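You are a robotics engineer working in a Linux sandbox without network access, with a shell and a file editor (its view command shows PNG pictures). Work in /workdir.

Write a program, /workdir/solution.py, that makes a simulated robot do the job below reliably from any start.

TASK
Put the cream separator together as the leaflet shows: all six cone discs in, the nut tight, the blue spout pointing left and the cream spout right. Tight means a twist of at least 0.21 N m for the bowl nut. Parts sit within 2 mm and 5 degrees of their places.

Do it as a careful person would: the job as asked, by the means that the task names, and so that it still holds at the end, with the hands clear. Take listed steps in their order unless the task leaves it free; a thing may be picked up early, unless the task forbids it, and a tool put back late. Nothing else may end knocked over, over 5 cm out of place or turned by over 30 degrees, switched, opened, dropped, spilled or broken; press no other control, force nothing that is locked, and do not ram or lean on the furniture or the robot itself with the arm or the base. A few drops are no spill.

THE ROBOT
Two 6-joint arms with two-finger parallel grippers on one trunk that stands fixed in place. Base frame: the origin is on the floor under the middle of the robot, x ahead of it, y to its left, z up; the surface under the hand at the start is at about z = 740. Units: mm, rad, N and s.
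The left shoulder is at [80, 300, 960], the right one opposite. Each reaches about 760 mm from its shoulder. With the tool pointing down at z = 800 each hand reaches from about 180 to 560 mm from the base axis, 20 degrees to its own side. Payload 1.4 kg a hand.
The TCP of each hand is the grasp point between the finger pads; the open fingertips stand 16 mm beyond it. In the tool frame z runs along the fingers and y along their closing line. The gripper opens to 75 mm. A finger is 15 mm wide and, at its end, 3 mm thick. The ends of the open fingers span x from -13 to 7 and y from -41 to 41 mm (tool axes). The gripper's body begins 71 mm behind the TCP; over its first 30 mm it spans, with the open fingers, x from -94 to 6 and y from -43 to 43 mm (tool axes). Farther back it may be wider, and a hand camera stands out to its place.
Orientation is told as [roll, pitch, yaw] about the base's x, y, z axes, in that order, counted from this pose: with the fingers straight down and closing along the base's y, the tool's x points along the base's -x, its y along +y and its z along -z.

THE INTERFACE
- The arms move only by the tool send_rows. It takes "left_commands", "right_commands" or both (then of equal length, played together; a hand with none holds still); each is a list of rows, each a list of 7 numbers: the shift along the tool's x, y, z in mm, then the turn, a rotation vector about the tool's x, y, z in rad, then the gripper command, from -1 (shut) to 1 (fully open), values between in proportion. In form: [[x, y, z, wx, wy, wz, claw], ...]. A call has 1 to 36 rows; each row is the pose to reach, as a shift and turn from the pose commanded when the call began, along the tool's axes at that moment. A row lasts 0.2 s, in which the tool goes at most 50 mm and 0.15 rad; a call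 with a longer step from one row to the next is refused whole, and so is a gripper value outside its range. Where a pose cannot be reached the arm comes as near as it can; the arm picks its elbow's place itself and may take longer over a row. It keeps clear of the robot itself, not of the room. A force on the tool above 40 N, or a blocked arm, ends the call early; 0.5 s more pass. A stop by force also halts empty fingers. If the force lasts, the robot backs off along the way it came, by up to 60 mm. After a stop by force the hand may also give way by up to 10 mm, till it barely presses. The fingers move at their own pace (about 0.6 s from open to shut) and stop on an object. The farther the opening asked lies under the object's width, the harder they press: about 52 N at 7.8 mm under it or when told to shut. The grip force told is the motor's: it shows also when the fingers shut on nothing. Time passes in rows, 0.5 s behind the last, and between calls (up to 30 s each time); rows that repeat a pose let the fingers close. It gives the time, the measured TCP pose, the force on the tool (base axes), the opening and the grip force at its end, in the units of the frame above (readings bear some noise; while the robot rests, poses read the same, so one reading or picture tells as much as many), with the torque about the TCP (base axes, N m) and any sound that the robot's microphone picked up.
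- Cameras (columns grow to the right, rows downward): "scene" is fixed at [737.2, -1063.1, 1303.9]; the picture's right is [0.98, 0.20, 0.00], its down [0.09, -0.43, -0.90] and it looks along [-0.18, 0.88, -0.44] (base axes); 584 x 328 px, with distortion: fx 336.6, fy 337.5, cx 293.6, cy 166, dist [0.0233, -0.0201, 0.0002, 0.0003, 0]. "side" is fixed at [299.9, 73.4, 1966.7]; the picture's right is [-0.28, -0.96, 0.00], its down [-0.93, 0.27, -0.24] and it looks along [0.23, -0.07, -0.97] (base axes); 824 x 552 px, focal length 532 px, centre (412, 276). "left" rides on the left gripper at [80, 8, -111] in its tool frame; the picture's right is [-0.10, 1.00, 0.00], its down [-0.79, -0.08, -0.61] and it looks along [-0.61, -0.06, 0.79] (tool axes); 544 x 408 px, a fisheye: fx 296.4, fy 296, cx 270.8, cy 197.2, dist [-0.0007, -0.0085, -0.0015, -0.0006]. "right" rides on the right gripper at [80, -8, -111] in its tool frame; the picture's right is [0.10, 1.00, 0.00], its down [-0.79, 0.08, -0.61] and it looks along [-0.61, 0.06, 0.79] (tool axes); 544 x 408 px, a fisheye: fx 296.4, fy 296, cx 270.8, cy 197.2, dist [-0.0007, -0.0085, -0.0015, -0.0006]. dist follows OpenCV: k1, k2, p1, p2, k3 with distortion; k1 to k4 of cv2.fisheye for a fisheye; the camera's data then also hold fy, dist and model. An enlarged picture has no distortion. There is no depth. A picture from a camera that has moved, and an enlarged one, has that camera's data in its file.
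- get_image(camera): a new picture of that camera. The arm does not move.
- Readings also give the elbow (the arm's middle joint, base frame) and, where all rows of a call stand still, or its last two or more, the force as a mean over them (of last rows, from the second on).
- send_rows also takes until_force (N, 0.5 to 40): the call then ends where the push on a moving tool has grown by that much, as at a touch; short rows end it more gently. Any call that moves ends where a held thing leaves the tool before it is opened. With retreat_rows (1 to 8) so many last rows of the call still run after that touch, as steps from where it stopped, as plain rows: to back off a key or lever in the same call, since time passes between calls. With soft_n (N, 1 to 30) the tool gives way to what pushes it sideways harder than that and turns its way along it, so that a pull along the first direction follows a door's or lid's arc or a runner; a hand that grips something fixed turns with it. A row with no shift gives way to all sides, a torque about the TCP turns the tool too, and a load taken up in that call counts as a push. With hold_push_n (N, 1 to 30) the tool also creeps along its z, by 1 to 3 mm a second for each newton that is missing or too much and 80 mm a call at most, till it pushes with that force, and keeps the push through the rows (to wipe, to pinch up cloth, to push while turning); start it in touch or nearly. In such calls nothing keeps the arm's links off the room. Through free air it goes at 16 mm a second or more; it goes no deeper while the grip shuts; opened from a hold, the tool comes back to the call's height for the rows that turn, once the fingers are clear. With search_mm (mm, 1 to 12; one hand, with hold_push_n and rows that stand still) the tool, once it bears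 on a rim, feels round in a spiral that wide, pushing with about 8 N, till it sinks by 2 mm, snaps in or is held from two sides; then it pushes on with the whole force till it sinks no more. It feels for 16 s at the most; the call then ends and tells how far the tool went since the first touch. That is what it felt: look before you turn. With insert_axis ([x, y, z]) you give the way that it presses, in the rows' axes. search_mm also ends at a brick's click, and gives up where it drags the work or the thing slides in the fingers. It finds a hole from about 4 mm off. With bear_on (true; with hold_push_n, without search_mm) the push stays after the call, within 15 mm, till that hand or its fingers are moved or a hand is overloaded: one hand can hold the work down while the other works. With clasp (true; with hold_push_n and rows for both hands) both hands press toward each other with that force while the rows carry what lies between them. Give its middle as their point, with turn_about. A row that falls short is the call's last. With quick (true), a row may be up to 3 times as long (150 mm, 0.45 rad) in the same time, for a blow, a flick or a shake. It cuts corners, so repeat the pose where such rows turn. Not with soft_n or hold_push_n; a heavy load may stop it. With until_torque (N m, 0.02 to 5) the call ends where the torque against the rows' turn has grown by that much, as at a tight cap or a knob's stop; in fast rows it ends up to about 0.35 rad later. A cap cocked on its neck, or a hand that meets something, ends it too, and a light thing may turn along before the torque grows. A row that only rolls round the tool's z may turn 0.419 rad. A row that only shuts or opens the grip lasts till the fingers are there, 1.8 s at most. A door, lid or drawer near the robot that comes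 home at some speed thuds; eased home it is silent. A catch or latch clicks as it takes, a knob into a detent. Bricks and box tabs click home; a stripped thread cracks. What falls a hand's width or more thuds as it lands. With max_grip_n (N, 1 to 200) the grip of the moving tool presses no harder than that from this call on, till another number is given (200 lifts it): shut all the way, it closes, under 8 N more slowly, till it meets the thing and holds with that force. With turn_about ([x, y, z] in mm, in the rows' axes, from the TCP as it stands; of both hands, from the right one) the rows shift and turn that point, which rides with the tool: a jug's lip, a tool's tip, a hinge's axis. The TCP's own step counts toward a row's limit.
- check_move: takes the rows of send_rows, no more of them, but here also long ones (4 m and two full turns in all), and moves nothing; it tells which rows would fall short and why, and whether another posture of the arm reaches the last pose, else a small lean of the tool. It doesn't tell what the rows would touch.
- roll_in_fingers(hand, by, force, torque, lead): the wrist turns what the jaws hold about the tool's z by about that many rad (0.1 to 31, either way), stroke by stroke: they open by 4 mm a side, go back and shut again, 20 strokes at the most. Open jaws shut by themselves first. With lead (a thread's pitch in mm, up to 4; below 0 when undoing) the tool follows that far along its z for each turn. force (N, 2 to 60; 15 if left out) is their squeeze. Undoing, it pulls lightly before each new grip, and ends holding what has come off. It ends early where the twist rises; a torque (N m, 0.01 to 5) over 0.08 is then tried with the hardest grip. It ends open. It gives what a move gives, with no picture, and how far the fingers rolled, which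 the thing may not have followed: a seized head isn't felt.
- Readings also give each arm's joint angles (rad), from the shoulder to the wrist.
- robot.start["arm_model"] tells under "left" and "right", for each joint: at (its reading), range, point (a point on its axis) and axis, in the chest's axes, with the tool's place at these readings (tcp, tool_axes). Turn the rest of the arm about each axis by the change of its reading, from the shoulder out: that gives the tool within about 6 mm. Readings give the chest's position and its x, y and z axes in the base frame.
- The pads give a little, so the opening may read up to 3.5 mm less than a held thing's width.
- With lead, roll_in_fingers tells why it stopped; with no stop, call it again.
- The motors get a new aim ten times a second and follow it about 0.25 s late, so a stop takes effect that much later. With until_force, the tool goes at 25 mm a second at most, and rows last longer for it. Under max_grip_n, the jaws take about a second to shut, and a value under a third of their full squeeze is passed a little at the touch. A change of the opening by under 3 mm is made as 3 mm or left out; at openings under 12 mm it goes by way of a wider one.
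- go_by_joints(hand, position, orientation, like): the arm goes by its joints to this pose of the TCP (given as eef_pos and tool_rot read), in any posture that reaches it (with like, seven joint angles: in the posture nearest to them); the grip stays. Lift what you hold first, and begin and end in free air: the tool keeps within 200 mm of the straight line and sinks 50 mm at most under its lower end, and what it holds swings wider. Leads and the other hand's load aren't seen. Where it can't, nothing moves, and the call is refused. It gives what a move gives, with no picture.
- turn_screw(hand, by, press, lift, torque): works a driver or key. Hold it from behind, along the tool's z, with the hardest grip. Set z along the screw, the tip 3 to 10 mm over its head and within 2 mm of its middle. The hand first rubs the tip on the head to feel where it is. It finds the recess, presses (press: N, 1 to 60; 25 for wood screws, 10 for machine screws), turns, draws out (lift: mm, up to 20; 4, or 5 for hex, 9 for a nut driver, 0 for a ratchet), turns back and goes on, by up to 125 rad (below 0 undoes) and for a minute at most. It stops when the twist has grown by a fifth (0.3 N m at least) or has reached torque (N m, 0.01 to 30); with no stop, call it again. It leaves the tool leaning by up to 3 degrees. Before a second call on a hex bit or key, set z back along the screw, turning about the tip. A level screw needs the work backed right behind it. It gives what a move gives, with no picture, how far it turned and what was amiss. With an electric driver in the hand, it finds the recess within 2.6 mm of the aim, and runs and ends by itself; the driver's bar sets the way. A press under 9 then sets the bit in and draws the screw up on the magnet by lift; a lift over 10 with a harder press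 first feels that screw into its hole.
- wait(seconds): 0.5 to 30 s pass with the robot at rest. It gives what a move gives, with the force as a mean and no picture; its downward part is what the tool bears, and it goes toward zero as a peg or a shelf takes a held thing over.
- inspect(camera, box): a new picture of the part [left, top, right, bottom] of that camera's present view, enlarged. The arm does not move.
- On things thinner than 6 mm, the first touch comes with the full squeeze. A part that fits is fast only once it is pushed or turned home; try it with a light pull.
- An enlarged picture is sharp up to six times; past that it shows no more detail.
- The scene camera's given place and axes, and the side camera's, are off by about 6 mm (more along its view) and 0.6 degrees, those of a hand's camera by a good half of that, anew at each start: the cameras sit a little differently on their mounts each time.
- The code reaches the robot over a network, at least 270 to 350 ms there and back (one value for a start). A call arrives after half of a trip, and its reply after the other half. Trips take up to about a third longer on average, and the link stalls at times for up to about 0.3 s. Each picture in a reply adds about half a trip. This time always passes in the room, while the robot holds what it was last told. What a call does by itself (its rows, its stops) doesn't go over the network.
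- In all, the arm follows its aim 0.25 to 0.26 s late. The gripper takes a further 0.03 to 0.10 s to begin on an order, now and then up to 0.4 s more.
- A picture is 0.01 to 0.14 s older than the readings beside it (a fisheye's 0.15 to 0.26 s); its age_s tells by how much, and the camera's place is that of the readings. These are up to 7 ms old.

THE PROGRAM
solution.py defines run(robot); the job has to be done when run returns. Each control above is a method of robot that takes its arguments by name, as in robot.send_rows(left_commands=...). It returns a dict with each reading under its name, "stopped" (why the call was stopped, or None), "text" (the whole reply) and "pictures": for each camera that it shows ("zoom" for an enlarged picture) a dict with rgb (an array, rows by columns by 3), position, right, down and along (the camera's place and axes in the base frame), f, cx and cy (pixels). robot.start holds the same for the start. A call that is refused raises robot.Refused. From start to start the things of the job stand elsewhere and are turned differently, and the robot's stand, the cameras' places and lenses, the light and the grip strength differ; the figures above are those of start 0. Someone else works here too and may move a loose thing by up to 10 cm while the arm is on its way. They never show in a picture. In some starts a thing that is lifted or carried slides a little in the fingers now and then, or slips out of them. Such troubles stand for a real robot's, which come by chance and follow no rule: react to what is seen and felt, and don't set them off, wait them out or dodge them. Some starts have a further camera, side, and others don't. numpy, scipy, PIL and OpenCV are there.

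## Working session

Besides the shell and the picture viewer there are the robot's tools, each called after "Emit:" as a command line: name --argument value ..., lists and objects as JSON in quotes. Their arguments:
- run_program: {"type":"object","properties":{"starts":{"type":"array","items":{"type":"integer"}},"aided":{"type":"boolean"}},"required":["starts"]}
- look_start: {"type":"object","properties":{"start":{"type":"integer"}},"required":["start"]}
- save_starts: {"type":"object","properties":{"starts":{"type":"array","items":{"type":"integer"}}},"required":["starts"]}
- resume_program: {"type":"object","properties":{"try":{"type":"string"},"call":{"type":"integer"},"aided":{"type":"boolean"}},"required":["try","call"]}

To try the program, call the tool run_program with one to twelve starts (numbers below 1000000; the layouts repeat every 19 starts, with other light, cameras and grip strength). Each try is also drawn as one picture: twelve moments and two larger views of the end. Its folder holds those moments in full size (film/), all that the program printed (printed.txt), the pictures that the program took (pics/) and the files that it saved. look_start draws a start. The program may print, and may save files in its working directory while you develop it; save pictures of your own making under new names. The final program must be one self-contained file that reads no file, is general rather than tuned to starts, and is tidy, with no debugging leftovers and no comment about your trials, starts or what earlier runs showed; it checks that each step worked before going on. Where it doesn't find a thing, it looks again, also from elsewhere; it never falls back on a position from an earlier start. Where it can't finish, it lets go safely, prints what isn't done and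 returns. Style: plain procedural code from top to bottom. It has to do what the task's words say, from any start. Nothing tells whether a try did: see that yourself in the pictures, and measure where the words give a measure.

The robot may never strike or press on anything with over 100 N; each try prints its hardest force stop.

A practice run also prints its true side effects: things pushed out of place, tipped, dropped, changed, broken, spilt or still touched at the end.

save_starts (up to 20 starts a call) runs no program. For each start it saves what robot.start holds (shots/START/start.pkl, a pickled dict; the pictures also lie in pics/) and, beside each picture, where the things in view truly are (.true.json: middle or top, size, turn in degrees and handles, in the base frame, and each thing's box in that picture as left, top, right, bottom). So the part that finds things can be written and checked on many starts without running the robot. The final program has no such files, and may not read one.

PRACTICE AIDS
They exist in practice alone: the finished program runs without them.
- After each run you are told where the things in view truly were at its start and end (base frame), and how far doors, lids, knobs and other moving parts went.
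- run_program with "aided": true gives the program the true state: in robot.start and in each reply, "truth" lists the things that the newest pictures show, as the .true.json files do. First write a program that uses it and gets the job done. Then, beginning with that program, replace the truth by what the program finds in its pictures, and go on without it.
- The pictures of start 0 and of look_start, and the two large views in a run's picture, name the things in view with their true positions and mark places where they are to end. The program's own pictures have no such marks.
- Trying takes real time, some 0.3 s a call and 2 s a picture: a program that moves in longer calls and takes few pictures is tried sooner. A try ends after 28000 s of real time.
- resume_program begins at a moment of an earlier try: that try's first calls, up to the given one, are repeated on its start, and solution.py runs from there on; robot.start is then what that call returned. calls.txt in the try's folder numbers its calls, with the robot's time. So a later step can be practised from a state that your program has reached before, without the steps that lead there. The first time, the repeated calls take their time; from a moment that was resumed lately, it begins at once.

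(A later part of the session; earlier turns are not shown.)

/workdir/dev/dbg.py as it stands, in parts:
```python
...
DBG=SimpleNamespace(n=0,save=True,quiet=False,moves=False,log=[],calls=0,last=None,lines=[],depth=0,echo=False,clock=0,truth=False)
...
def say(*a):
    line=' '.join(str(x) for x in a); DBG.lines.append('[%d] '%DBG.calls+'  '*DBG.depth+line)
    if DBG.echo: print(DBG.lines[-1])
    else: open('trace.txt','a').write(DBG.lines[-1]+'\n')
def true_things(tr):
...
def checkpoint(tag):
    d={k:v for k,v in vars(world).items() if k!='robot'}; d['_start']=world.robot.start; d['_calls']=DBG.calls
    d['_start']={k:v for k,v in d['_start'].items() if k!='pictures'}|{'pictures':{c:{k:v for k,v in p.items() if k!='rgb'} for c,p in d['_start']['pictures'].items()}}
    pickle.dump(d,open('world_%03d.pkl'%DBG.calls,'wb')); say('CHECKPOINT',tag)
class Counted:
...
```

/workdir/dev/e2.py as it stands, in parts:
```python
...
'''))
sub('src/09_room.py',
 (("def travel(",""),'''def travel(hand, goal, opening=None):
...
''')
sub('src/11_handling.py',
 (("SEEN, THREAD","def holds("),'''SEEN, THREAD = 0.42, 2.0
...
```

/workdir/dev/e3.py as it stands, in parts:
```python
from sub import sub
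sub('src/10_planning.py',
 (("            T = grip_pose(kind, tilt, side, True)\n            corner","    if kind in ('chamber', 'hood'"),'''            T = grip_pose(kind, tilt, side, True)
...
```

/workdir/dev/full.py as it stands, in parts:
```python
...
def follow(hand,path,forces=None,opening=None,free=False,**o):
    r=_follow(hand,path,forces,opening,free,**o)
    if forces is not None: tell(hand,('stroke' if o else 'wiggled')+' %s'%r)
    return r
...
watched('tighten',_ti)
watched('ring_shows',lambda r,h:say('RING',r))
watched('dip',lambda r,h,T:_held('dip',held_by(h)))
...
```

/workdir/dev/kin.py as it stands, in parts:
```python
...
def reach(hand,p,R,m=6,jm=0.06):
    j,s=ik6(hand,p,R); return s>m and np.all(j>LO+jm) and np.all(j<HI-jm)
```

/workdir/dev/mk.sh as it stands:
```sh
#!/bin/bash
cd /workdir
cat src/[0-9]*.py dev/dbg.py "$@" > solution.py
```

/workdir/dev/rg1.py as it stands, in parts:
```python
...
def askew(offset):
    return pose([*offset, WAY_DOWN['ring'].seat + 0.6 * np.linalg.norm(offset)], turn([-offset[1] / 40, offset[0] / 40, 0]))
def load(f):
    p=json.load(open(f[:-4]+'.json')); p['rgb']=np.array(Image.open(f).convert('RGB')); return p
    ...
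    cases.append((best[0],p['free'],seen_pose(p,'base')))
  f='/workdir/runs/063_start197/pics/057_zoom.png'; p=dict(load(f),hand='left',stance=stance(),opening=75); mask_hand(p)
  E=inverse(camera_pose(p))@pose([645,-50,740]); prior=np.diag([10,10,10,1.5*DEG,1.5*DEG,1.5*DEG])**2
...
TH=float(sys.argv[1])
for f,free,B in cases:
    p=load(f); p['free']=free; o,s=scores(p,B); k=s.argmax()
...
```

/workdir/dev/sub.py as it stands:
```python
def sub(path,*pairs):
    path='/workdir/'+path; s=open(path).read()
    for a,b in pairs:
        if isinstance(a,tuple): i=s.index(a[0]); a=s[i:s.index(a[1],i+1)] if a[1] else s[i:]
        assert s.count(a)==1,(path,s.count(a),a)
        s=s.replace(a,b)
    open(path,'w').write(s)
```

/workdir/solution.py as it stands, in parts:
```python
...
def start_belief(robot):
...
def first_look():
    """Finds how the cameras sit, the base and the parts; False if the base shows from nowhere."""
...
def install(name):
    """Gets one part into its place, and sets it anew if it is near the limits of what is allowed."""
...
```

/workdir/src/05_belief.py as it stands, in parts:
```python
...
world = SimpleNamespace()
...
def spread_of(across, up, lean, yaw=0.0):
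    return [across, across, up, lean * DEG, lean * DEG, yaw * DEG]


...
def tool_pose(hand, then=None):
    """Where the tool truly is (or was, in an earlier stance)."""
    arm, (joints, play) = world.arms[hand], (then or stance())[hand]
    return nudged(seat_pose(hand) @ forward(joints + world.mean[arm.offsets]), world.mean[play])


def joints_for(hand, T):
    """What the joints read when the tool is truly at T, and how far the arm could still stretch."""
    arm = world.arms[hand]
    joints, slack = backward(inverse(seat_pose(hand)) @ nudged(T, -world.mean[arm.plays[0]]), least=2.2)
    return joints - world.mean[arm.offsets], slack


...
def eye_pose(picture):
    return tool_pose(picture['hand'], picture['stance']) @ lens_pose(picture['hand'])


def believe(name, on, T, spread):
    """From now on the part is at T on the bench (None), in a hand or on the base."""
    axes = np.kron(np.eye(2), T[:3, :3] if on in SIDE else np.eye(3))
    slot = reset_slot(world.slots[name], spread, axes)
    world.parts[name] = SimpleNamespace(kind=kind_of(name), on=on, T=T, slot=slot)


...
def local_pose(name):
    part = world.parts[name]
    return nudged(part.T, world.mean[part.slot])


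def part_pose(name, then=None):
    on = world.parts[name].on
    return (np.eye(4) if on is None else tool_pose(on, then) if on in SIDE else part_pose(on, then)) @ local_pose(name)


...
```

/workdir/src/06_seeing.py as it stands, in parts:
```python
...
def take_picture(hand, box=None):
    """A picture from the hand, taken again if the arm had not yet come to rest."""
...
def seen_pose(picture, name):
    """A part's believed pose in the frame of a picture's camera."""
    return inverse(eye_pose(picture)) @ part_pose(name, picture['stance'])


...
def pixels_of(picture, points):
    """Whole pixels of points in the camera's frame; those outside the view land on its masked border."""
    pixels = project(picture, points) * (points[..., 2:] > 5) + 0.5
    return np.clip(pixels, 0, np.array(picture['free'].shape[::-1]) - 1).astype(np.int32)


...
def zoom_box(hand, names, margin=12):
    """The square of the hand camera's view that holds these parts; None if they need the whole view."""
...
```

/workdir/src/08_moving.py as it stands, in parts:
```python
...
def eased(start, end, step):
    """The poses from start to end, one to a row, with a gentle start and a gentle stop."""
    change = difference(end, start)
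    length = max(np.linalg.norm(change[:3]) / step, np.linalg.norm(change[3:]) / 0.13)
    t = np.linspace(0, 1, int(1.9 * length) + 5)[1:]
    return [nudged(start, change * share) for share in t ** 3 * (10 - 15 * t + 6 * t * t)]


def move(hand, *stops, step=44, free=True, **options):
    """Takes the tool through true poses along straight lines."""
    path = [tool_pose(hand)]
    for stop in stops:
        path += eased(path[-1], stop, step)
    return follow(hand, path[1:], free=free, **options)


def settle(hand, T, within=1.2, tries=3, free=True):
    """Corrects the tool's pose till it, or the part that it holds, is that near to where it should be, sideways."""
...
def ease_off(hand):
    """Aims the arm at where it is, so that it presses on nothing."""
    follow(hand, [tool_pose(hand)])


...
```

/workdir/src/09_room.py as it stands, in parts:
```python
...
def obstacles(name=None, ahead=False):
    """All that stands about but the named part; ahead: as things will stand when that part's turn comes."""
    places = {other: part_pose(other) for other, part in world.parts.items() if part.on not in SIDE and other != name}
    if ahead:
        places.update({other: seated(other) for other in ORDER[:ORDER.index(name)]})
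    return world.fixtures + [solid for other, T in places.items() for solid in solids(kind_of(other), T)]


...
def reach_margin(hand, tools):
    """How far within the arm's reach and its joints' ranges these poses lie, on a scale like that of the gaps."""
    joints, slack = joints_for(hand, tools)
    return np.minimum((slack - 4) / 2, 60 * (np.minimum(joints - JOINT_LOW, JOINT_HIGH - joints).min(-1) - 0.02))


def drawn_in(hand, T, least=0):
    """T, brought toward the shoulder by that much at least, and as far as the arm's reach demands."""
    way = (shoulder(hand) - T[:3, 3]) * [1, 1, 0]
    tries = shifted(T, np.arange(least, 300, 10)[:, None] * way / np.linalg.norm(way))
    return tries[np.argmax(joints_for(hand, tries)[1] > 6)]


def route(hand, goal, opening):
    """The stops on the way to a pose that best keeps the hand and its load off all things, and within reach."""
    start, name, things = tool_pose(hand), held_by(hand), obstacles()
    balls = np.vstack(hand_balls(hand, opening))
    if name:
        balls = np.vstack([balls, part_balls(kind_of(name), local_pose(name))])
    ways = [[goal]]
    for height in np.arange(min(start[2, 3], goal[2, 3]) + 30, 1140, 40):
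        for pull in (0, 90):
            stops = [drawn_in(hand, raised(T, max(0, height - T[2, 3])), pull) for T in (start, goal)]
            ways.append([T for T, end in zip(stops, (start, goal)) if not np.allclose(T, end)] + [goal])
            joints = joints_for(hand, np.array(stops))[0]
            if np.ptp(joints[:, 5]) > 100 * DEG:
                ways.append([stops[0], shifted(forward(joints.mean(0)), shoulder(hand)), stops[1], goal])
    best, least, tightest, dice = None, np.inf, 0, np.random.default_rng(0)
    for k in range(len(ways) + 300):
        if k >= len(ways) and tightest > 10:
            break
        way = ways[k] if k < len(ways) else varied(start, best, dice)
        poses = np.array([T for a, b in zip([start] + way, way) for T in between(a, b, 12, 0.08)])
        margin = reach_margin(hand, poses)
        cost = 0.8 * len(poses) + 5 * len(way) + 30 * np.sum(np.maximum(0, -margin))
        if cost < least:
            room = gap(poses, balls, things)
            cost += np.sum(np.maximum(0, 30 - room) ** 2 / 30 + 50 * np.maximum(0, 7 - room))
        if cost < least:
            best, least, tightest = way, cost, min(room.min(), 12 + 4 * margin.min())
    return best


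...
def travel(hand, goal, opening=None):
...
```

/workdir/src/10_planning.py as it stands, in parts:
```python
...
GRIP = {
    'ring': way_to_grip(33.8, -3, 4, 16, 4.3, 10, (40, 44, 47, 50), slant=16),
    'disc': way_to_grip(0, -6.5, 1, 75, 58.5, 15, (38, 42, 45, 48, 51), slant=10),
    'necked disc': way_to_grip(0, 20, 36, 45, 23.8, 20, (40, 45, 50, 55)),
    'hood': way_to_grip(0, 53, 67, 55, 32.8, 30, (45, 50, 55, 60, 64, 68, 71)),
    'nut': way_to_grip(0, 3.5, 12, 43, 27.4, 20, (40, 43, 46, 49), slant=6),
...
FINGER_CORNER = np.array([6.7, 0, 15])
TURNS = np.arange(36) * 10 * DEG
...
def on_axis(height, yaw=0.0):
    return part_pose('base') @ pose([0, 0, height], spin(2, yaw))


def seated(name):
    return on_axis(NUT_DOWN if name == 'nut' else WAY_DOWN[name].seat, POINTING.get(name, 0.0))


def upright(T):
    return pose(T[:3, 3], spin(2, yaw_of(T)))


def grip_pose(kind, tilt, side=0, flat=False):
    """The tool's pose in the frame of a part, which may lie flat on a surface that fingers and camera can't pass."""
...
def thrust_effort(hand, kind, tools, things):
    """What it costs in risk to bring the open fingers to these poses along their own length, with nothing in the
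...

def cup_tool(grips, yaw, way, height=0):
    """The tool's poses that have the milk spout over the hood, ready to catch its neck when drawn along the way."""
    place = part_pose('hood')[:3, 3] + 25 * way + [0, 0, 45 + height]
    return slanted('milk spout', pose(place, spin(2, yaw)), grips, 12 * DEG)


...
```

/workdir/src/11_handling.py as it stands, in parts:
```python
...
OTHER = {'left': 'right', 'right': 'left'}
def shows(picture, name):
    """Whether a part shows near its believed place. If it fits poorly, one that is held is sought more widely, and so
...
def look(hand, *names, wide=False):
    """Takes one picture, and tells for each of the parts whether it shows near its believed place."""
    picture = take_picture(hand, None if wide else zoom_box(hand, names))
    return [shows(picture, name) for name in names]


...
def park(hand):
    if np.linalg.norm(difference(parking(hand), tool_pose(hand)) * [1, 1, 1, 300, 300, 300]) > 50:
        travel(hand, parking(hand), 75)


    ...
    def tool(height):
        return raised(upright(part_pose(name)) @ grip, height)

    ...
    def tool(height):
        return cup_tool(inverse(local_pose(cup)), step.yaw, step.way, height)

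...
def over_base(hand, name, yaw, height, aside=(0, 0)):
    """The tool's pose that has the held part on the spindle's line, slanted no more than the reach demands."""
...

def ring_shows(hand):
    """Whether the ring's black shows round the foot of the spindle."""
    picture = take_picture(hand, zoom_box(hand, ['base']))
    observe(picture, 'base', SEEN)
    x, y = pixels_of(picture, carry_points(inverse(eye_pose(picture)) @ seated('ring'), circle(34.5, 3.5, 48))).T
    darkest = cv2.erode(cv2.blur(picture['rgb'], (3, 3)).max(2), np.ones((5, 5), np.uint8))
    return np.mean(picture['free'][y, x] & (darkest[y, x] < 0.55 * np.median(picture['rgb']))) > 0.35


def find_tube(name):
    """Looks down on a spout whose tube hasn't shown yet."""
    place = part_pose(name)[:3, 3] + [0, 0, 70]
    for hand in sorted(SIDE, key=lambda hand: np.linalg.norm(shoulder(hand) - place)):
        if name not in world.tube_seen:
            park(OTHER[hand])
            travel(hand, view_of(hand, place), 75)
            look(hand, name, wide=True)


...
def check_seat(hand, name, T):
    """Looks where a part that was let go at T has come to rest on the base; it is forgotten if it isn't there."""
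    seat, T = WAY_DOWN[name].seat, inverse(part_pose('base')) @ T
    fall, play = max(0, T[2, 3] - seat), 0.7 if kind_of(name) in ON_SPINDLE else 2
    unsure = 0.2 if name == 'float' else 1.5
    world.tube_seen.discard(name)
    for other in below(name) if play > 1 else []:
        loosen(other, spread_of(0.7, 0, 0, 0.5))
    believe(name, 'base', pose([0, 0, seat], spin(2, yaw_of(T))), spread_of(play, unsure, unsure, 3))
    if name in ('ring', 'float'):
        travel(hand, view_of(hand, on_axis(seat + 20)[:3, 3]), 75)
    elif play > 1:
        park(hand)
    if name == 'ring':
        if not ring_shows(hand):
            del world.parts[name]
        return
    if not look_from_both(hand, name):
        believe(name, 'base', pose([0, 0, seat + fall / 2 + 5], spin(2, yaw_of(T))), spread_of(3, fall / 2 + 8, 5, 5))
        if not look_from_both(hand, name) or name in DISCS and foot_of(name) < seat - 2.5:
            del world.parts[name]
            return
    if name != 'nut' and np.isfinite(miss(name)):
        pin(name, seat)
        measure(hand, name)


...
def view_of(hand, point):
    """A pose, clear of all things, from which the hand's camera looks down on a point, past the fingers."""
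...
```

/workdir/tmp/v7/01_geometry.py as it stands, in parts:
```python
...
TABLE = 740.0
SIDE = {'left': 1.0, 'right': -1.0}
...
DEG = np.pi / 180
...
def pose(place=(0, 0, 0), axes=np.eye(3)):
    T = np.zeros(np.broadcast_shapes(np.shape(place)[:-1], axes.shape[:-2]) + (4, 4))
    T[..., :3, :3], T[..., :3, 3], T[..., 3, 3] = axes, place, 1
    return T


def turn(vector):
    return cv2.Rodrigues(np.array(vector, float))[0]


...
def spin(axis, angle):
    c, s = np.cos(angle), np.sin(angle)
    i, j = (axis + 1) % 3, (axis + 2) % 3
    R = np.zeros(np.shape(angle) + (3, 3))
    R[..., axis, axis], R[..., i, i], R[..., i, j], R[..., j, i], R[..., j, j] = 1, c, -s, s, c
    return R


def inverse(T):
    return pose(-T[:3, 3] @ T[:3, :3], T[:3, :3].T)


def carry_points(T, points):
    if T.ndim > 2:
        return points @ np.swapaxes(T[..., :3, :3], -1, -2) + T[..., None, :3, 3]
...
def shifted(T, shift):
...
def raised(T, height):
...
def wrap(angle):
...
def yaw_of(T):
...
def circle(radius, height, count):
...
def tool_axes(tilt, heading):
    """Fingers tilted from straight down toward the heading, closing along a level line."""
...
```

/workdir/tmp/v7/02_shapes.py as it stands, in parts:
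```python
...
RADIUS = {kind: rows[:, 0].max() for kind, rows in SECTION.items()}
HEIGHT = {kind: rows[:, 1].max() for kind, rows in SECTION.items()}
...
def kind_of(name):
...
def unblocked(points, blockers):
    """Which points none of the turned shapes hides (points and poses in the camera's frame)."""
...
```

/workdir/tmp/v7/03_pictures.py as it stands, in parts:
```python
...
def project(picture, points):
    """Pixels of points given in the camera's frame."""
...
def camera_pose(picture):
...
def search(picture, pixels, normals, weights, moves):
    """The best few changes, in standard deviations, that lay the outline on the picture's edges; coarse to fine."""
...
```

```bash
cd /workdir && cat > dev/rg2.py <<'E'
import sys; sys.argv=['','0.6']
src=open('/workdir/dev/rg1.py').read(); exec(src[:src.rindex('for f,free,B in cases')])
ims=[]
for f,free,B in cases:
    if not any(k in f for k in ('start197','start71','start170','start175')): continue
    p=load(f); im=p['rgb'].copy(); shade=cv2.blur(im,(3,3)).max(2)/np.median(im)
    o=np.array([-3.,5]) if '197' in f else np.zeros(2)
    P=carry_points(B@askew(o),np.vstack([circle(r,z,48) for r,z in ((31.6,4),(36,4),(36,0))])); U=project(p,P[unblocked(P,[('base',B)])]); c=project(p,carry_points(B,[0,0,112])).astype(int)
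    a=cv2.resize(im,None,fx=2,fy=2); b=cv2.applyColorMap(cv2.resize(np.clip(shade*170,0,255).astype(np.uint8),None,fx=2,fy=2),cv2.COLORMAP_JET)[...,::-1].copy()
    for u in U: cv2.circle(a,(int(u[0]*2+1),int(u[1]*2+1)),1,(0,255,0),-1)
    ims.append(np.vstack([cv2.resize(cv2.getRectSubPix(x,(480,380),(2.*c[0],2.*c[1])),(320,253))[::-1,::-1] for x in (a,b)]))
cv2.imwrite('/workdir/tmp/m1.png',np.hstack(ims)[...,::-1])
E
python dev/rg2.py
```

```text
(no output)
```

View /workdir/tmp/m1.png

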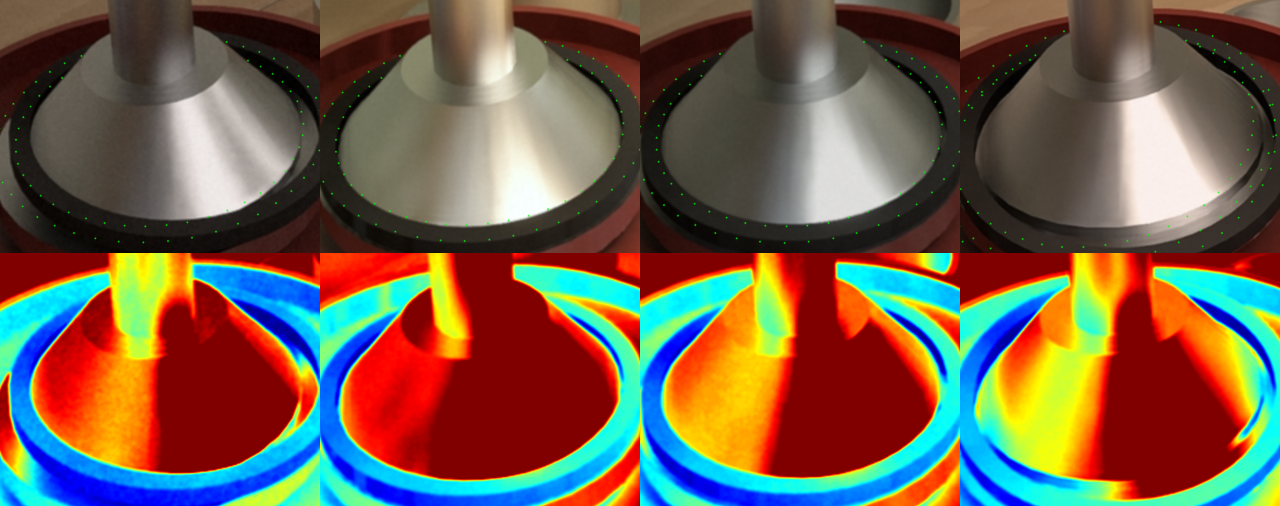

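```bash
cd /workdir && cat > dev/rg3.py <<'E'
import sys; A=sys.argv[1:]; sys.argv=['','0.6']
src=open('/workdir/dev/rg1.py').read(); exec(src[:src.rindex('for f,free,B in cases')])
OFFS=np.vstack([np.zeros((1,3))]+[circle(d,0,12+2*d) for d in range(2,15,2)])[:,:2]
SURF=np.vstack([circle(r,z,48) for r,z in ((31.5,1),(31.5,3),(32.4,4.1),(35.2,4.1),(36.1,3),(36.1,1))])
pre=[]
for f,free,B in cases:
    p=load(f); p['free']=free; pix=[]
    for o in OFFS:
        P=carry_points(B@askew(o),SURF); pix.append(pixels_of(p,P[unblocked(0.998*P,[('base',B),('ring',B@askew(o))])]).T)
    pre.append((f,p,pix))
for TH,RED in ((0.7,1.5),(0.85,1.5),(0.85,1.8),(1.0,1.5)):
    rows=[]
    for f,p,pix in pre:
        rgb=cv2.blur(p['rgb'],(3,3))+8.0; shade=rgb[...,1]/np.median(rgb[...,1]); red=rgb[...,0]/rgb[...,1]; red/=np.percentile(red,20)
        dark=p['free']/(1+(shade/TH)**6+(red/RED)**12)
        s=np.array([dark[y,x].mean() for x,y in pix]); k=s.argmax(); far=np.linalg.norm(OFFS,axis=1)>3
        rows.append((s[k]-s[0],f.split('/')[3][9:],s[0],s[k],OFFS[k],s[far].max()-s[0]))
    rows.sort(key=lambda r:-r[0]); print(TH,RED,'min best %.2f'%min(r[3] for r in rows),' | '.join('%s %.2f %.2f %s far %.2f'%(r[1],r[2],r[3],r[4].round(1),r[5]) for r in rows[:6]))
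E
time python dev/rg3.py; grep -h "SITS disc 1\|SITS hood\|Not done\|put together" runs/044_start71/trace.txt runs/044_start71/printed.txt
```

```text
0.7 1.5 min best 0.73 197 0.75 0.85 [-3.8  1.2] far 0.10 | 71 0.76 0.82 [-1.4 -1.4] far 0.06 | 61 0.80 0.80 [0. 0.] far -0.14 | 68 0.83 0.83 [0. 0.] far -0.16 | 70 0.83 0.83 [0. 0.] far -0.15 | 72 0.82 0.82 [0. 0.] far -0.17
0.85 1.5 min best 0.81 197 0.82 0.91 [-3.8  1.2] far 0.10 | 71 0.81 0.86 [-1.4 -1.4] far 0.04 | 179 0.81 0.81 [-2.  0.] far -0.11 | 61 0.89 0.89 [0. 0.] far -0.17 | 68 0.88 0.88 [0. 0.] far -0.18 | 70 0.89 0.89 [0. 0.] far -0.16
0.85 1.8 min best 0.86 197 0.82 0.94 [-5.8  1.6] far 0.12 | 71 0.83 0.92 [-3.8 -1.2] far 0.09 | 179 0.83 0.86 [-2.  0.] far -0.05 | 126 0.90 0.92 [-2.  0.] far -0.07 | 70 0.90 0.92 [-2.  0.] far -0.08 | 61 0.90 0.91 [-2.  0.] far -0.09
1.0 1.5 min best 0.86 197 0.85 0.93 [-3.8  1.2] far 0.09 | 71 0.85 0.90 [-1.4 -1.4] far 0.02 | 61 0.94 0.94 [0. 0.] far -0.19 | 68 0.91 0.91 [0. 0.] far -0.19 | 70 0.93 0.93 [0. 0.] far -0.17 | 72 0.94 0.94 [0. 0.] far -0.20
[79]   SITS disc 1 0.00 [  0.4  -0.4 114.1] lean 0.2 yaw -44.8
[274]   SITS hood 0.00 [  0.2  -0.  112.1] lean 0.1 yaw 14.9
Not done: milk spout
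real	0m7.031s
user	0m7.040s
sys	0m0.161s
```

```bash
cd /workdir && cat > dev/rt1.py <<'E'
import glob,json,re,sys,pickle,os
exec(''.join(open(f).read() for f in sorted(glob.glob('/workdir/src/[0-9]*.py'))))
from PIL import Image
np.set_printoptions(suppress=True,precision=0,linewidth=170)
d=glob.glob('/workdir/runs/04*_start110')[0]
m=re.search(r'\[(\d+)\] CHECKPOINT milk spout',open(d+'/trace.txt').read()); vars(world).update(pickle.load(open(d+'/world_%03d.pkl'%int(m[1]),'rb')))
print('hull',world.bench.reshape(-1,2)[world.bench.reshape(-1,2)[:,0]<520].round().tolist())
def cam(f): return camera_pose(json.load(open('/workdir/runs/063_start186/pics/'+f+'.json')))
for n,xy,y in (('cream spout',(500,-200),-90),('chamber',(706,-194),0),('float',(478,-410),0),('can',(744,-400),0)): believe(n,None,pose([*xy,TABLE],spin(2,y*DEG)),spread_of(1,1,1))
h='right'; a=world.arms[h]
for f in ('604_right','610_right'): print(f,(cam(f)@inverse(a.mount))[:3,3],(cam(f)@inverse(a.mount))[:3,2]*100)
T=cam('610_right')@inverse(a.mount); a.joints=joints_for(h,T)[0]; a.opening=4.5
tilt=np.arccos(-T[2,2]); S=upright(T@inverse(grip_pose('milk spout',tilt,1))); print('tilt',tilt/DEG,'spout at',S[:3,3],yaw_of(S)/DEG)
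for extra in (80,90,100,110):
    S2=S@pose(axes=spin(2,extra*DEG)); believe('milk spout',h,inverse(T)@S2,spread_of(1,1,1))
    g=over_base(h,'milk spout',np.pi/2,204); way=route(h,g,4.5)
    print(extra,'reach',reach_margin(h,g),'base',[(W@local_pose('milk spout'))[:3,3].round().tolist() for W in way])
    g=raised(S2@pose(axes=spin(2,-70*DEG))@inverse(local_pose('milk spout')),0); way=route(h,g,4.5)
    print('  relay',[(W@local_pose('milk spout'))[:3,3].round().tolist() for W in way])
p=json.load(open('/workdir/runs/063_start186/pics/571_left.json')); E=camera_pose(p)
for px in ((544-150*544/420,408-272*544/420),(544-280*544/420,408-283*544/420),(544-380*544/420,408-285*544/420)):
    off=(np.array(px)-[p['cx'],p['cy']])/p['f']; an=np.linalg.norm(off); s=E[:3,:3]@np.r_[off*np.sin(an)/an,np.cos(an)]; print('edge',E[:3,3]+s*(740-E[2,3])/s[2])
E
python dev/rt1.py
```

```text
hull [[472.0, 400.0], [454.0, 395.0], [441.0, 382.0], [436.0, 364.0], [429.0, 99.0], [439.0, -201.0], [449.0, -412.0], [453.0, -427.0], [463.0, -438.0], [478.0, -441.0]]
604_right [440. -16. 817.] [ 25.  75. -61.]
610_right [446. -19. 831.] [ 26.  76. -60.]
tilt 53.01401096122958 spout at [507. -34. 798.] 74.77515184999109
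80 reach 2.774112648399864 base [[435.0, -87.0, 988.0], [567.0, -94.0, 988.0], [646.0, -51.0, 944.0]]
  relay [[435.0, -87.0, 828.0], [435.0, -88.0, 828.0], [507.0, -34.0, 798.0]]
90 reach -1.3068051968209033 base [[456.0, 11.0, 854.0], [581.0, -14.0, 986.0], [646.0, -51.0, 944.0]]
  relay [[435.0, -87.0, 828.0], [435.0, -88.0, 828.0], [507.0, -34.0, 798.0]]
100 reach -15.772851892532799 base [[478.0, -34.0, 832.0], [547.0, -64.0, 998.0], [613.0, -63.0, 946.0], [646.0, -51.0, 944.0]]
  relay [[435.0, -87.0, 828.0], [435.0, -88.0, 828.0], [507.0, -34.0, 798.0]]
110 reach -32.17183373858512 base [[457.0, -85.0, 816.0], [510.0, -148.0, 935.0], [592.0, -148.0, 962.0], [585.0, -127.0, 950.0], [589.0, -123.0, 972.0], [646.0, -51.0, 944.0]]
  relay [[435.0, -87.0, 828.0], [435.0, -88.0, 828.0], [507.0, -34.0, 798.0]]
edge [393. 471. 740.]
edge [401. 241. 740.]
edge [386.  43. 740.]
```

```bash
cd /workdir && cat > /tmp/e.py <<'E'
from sub import sub
sub('src/09_room.py',
('''def route(hand, goal, opening):
    """The stops on the way to a pose that best keeps the hand and its load off all things, and within reach."""
''','''def overhang(name, tools):
    """For each of the tool's poses, how far the held part juts out past what is known of the bench."""
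    places = (tools @ local_pose(name))[:, :2, 3]
    return np.array([RADIUS[kind_of(name)] - cv2.pointPolygonTest(world.bench, tuple(xy), True) for xy in places])


def route(hand, goal, opening):
    """The stops on the way to a pose that best keeps the hand and its load off all things, within reach, and the load
    over the bench."""
'''),
('''        for pull in (0, 90):''','''        for pull in (0, 30, 90):'''),
('''        margin = reach_margin(hand, poses)
        cost = 0.8 * len(poses) + 5 * len(way) + 30 * np.sum(np.maximum(0, -margin))
''','''        margin, jut = reach_margin(hand, poses), overhang(name, poses) if name else np.zeros(1)
        cost = 0.8 * len(poses) + 5 * len(way) + 30 * np.sum(np.maximum(0, -margin))
        cost += np.sum(np.clip(jut, 0, 40) ** 2) / 60
'''),
('''min(room.min(), 12 + 4 * margin.min())''','''min(room.min(), 12 + 4 * margin.min(), 35 - jut.max())'''))
sub('src/10_planning.py',
('''def cup_tool(grips''','''def ring_at(offset):
    """The pose of the ring when it lies that far off the spindle's line, its inner side caught up on the cone."""
    return seated('ring') @ pose([*offset, 0.6 * np.linalg.norm(offset)], turn([-offset[1] / 40, offset[0] / 40, 0]))


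def plan_pressing(offset):
    """The hand and the tool's pose that best set the fingertips on the raised side of the ring; None if none do."""
    veers, things = np.arange(-3, 4) * 20 * DEG, obstacles('ring')
    top = spin(2, veers) @ np.r_[-GRIP['ring'].wall * offset / np.linalg.norm(offset), HEIGHT['ring']]
    axes = np.concatenate([spin(2, TURNS) @ tool_axes(tilt, 0) for tilt in np.arange(35, 70, 6) * DEG])
    tools = pose(carry_points(ring_at(offset), top)[:, None] - axes @ FINGER_CORNER, axes)
    costs = np.array([thrust_effort(hand, 'ring', raised(tools, 8), things) + 4 * veers[:, None] ** 2 for hand in SIDE])
    best = np.unravel_index(np.argmin(costs), costs.shape)
    return SimpleNamespace(hand=list(SIDE)[best[0]], tool=tools[best[1:]]) if np.isfinite(costs[best]) else None


def cup_tool(grips'''))
s=open('/workdir/src/11_handling.py').read()
old=s[s.index('def ring_shows(hand):'):s.index('def find_tube(name):')]
sub('src/11_handling.py',(old,'''def ring_offset(hand):
    """How far off the spindle's line both hands see the ring's black lie; None if it doesn't show there."""
    offsets = np.vstack([circle(radius, 0, 1 + 4 * radius)[:, :2] for radius in range(0, 15, 2)])
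    skin = np.vstack([circle(r, z, 48) for r, z in ((31.5, 2), (32.4, 4.1), (35.2, 4.1), (36.1, 3), (36.1, 1))])
    shares = np.zeros((2, len(offsets)))
    travel(hand, view_of(hand, raised(seated('ring'), 20)[:3, 3]), 75)
    for row, viewer in zip(shares, (hand, OTHER[hand])):
        picture = take_picture(viewer, zoom_box(viewer, ['base']))
        if shows(picture, 'base') or viewer == hand:
            red, green, _ = np.moveaxis(cv2.blur(picture['rgb'], (3, 3)) + 8.0, -1, 0)
            light, redness = green / np.median(green), red / green / np.percentile(red / green, 20)
            black = picture['free'] / (1 + (light / 0.7) ** 6 + (redness / 1.5) ** 12)
            back, base = inverse(eye_pose(picture)), seen_pose(picture, 'base')
            for k, T in enumerate(back @ ring_at(offset) for offset in offsets):
                points = 0.998 * carry_points(T, skin)
                x, y = pixels_of(picture, points[unblocked(points, [('base', base), ('ring', T)])]).T
                row[k] = black[y, x].mean()
    best = np.argmax(shares.sum(0) - 0.04 * offsets.any(1))
    return offsets[best] if shares[0, best] > 0.6 else None


def seat_ring(hand):
    """Draws the ring down into its seat with shut fingers while it lies askew; False if it isn't on the base."""
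    for attempt in range(5):
        offset = ring_offset(hand)
        step = plan_pressing(offset) if offset is not None and offset.any() and attempt < 4 else None
        if step is None:
            return offset is not None
        hand, touch, length = step.hand, inverse(part_pose('base')) @ step.tool, np.linalg.norm(offset)
        park(OTHER[hand])
        travel(hand, drawn_in(hand, raised(step.tool, 30)), 0)
        for height in (15, 4):
            look(hand, 'base')
            move(hand, raised(part_pose('base') @ touch, height), step=10)
        start = part_pose('base') @ touch
        settle(hand, raised(start, 4))
        path = [start] * 4 + eased(start, shifted(start, [*-offset, -1.3 * length]), 3) * 1
        press = np.r_[-1.5 * offset / length, -2]
        follow(hand, path, np.minimum(1, np.arange(len(path)) / 5)[:, None] * press)
        ease_off(hand)
        move(hand, drawn_in(hand, raised(tool_pose(hand), 25)), step=12)
        move(hand, tool_pose(hand) @ pose([0, 0, -60]))


'''.replace(', 3) * 1',', 3)')),
('''    if name in ('ring', 'float'):
        travel(hand, view_of(hand, on_axis(seat + 20)[:3, 3]), 75)
    elif play > 1:
        park(hand)
    if name == 'ring':
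        if not ring_shows(hand):
            del world.parts[name]
        return
''','''    if name == 'ring':
        if not seat_ring(hand):
            del world.parts[name]
        return
    if name == 'float':
        travel(hand, view_of(hand, on_axis(seat + 20)[:3, 3]), 75)
    elif play > 1:
        park(hand)
'''))
E
cd dev && PYTHONPATH=. python /tmp/e.py && cd .. && python dev/rt1.py | grep -v "edge\|hull" && sed -i "s/watched('ring_shows',lambda r,h:say('RING',r))/watched('ring_offset',lambda r,h:say('RING',h,r)); watched('plan_pressing',lambda r,o:say('PRESS',short(r)))/" dev/full.py && cat > dev/rg4.py <<'E'
import glob,json,re,sys,pickle,os,time
exec(''.join(open(f).read() for f in sorted(glob.glob('/workdir/src/[0-9]*.py'))))
np.set_printoptions(suppress=True,precision=0,linewidth=170)
for st in ('04*_start110','04*_start96','04*_start131','04*_start105','04*_start108'):
    d=glob.glob('/workdir/runs/'+st)[0]
    m=re.search(r'\[(\d+)\] CHECKPOINT disc 1',open(d+'/trace.txt').read()); vars(world).update(pickle.load(open(d+'/world_%03d.pkl'%int(m[1]),'rb')))
    out=[]
    for az in range(0,360,45):
      for dd in (5,):
        o=dd*np.array([np.cos(az*DEG),np.sin(az*DEG)]); s=plan_pressing(o)
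        if s is None: out.append('%d NONE'%az); continue
        c=carry_points(s.tool,FINGER_CORNER)-part_pose('base')[:3,3]
        out.append('%d %s v%.0f t%.0f h%.0f'%(az,s.hand[0],wrap(np.arctan2(c[1],c[0])-az*DEG-np.pi)/DEG,np.arccos(-s.tool[2,2])/DEG,np.arctan2(s.tool[1,2],s.tool[0,2])/DEG))
    print(part_pose('base')[:2,3],' | '.join(out))
E
python dev/rg4.py
```

```text
604_right [440. -16. 817.] [ 25.  75. -61.]
610_right [446. -19. 831.] [ 26.  76. -60.]
tilt 53.01401096122958 spout at [507. -34. 798.] 74.77515184999109
80 reach 2.774112648399864 base [[507.0, -34.0, 988.0], [628.0, -60.0, 988.0], [646.0, -51.0, 944.0]]
  relay [[483.0, -51.0, 828.0], [483.0, -52.0, 828.0], [507.0, -34.0, 798.0]]
90 reach -1.3068051968209033 base [[488.0, 21.0, 818.0], [544.0, -57.0, 964.0], [591.0, -64.0, 977.0], [646.0, -51.0, 944.0]]
  relay [[483.0, -51.0, 828.0], [483.0, -52.0, 828.0], [507.0, -34.0, 798.0]]
100 reach -15.772851892532799 base [[487.0, -41.0, 901.0], [617.0, -33.0, 994.0], [639.0, -60.0, 918.0], [646.0, -51.0, 944.0]]
  relay [[483.0, -51.0, 828.0], [483.0, -52.0, 828.0], [507.0, -34.0, 798.0]]
110 reach -32.17183373858512 base [[487.0, 6.0, 866.0], [565.0, -133.0, 984.0], [565.0, -142.0, 978.0], [590.0, -135.0, 951.0], [646.0, -51.0, 944.0]]
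  relay [[483.0, -51.0, 828.0], [483.0, -52.0, 828.0], [507.0, -34.0, 798.0]]
[647. -51.] 0 l v-0 t65 h0 | 45 r v-0 t59 h40 | 90 r v-0 t59 h70 | 135 r v-24 t65 h70 | 180 r v-47 t65 h70 | 225 l v48 t65 h-70 | 270 l v0 t65 h-70 | 315 l v0 t59 h-50
[ 645. -154.] 0 r v1 t65 h0 | 45 r v0 t59 h40 | 90 r v-0 t59 h70 | 135 r v-25 t65 h70 | 180 r v-69 t65 h70 | 225 l v48 t65 h-40 | 270 l v25 t65 h-50 | 315 l v1 t65 h-40
[ 596. -199.] 0 r v-0 t53 h0 | 45 r v-1 t59 h40 | 90 r v-1 t65 h80 | 135 r v-25 t53 h70 | 180 r v-48 t65 h70 | 225 l v48 t65 h-50 | 270 l v25 t65 h-50 | 315 l v1 t65 h-40
[647.  48.] 0 l v-0 t53 h0 | 45 r v-1 t59 h40 | 90 r v-1 t65 h60 | 135 r v-48 t65 h60 | 180 l v48 t65 h-70 | 225 l v25 t59 h-70 | 270 l v1 t59 h-70 | 315 l v1 t59 h-50
[648.  50.] 0 l v0 t65 h0 | 45 r v-1 t59 h40 | 90 r v-1 t65 h70 | 135 r v-48 t65 h70 | 180 l v48 t65 h-70 | 225 l v25 t65 h-70 | 270 l v1 t65 h-70 | 315 l v1 t59 h-50
```

```bash
cd /workdir && cat > dev/rg5.py <<'E'
DBG.save=False
def ring_true(tag):
    for cam in ('scene',):
        r=world.robot.get_image(camera=cam)
        for k,T,t in true_things(r.get('truth',[])):
            if k=='ring': say('TRUE',tag,t['centre'],t['tilt']); print(tag,np.round(np.array(t['centre'])-[*np.round((part_pose('base')[:2,3]+[5,0])/50)*50-[5,0],850],1),'tilt',t['tilt'])
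_ro2=ring_offset
def ring_offset(h):
    r=_ro2(h); ring_true('measured %s true'%(None if r is None else np.round(r,1))); checkpoint('ring'); return r
_thread=thread_on
def thread_on(hand,name,yaws):
    _thread(hand,name,yaws)
    if name!='ring' or abs(part_pose('can')[1,3]+448)<6 and abs(part_pose('can')[0,3]-730)<6: return
    az=np.random.default_rng(int(abs(part_pose('can')[0,3])*1000)).random()*2*np.pi; o=9*np.array([np.cos(az),np.sin(az)]); print('staged',o.round())
    move(hand,over_base(hand,name,yaws[0],126,o),step=6,free=False); move(hand,over_base(hand,name,yaws[0],117,o),step=4,free=False); ease_off(hand)
def run(robot):
    robot=Counted(robot); start_belief(robot); first_look(); print(install('ring'))
E
dev/mk.sh dev/full.py dev/rg5.py; python -m py_compile solution.py
```

```text
(no output)
```

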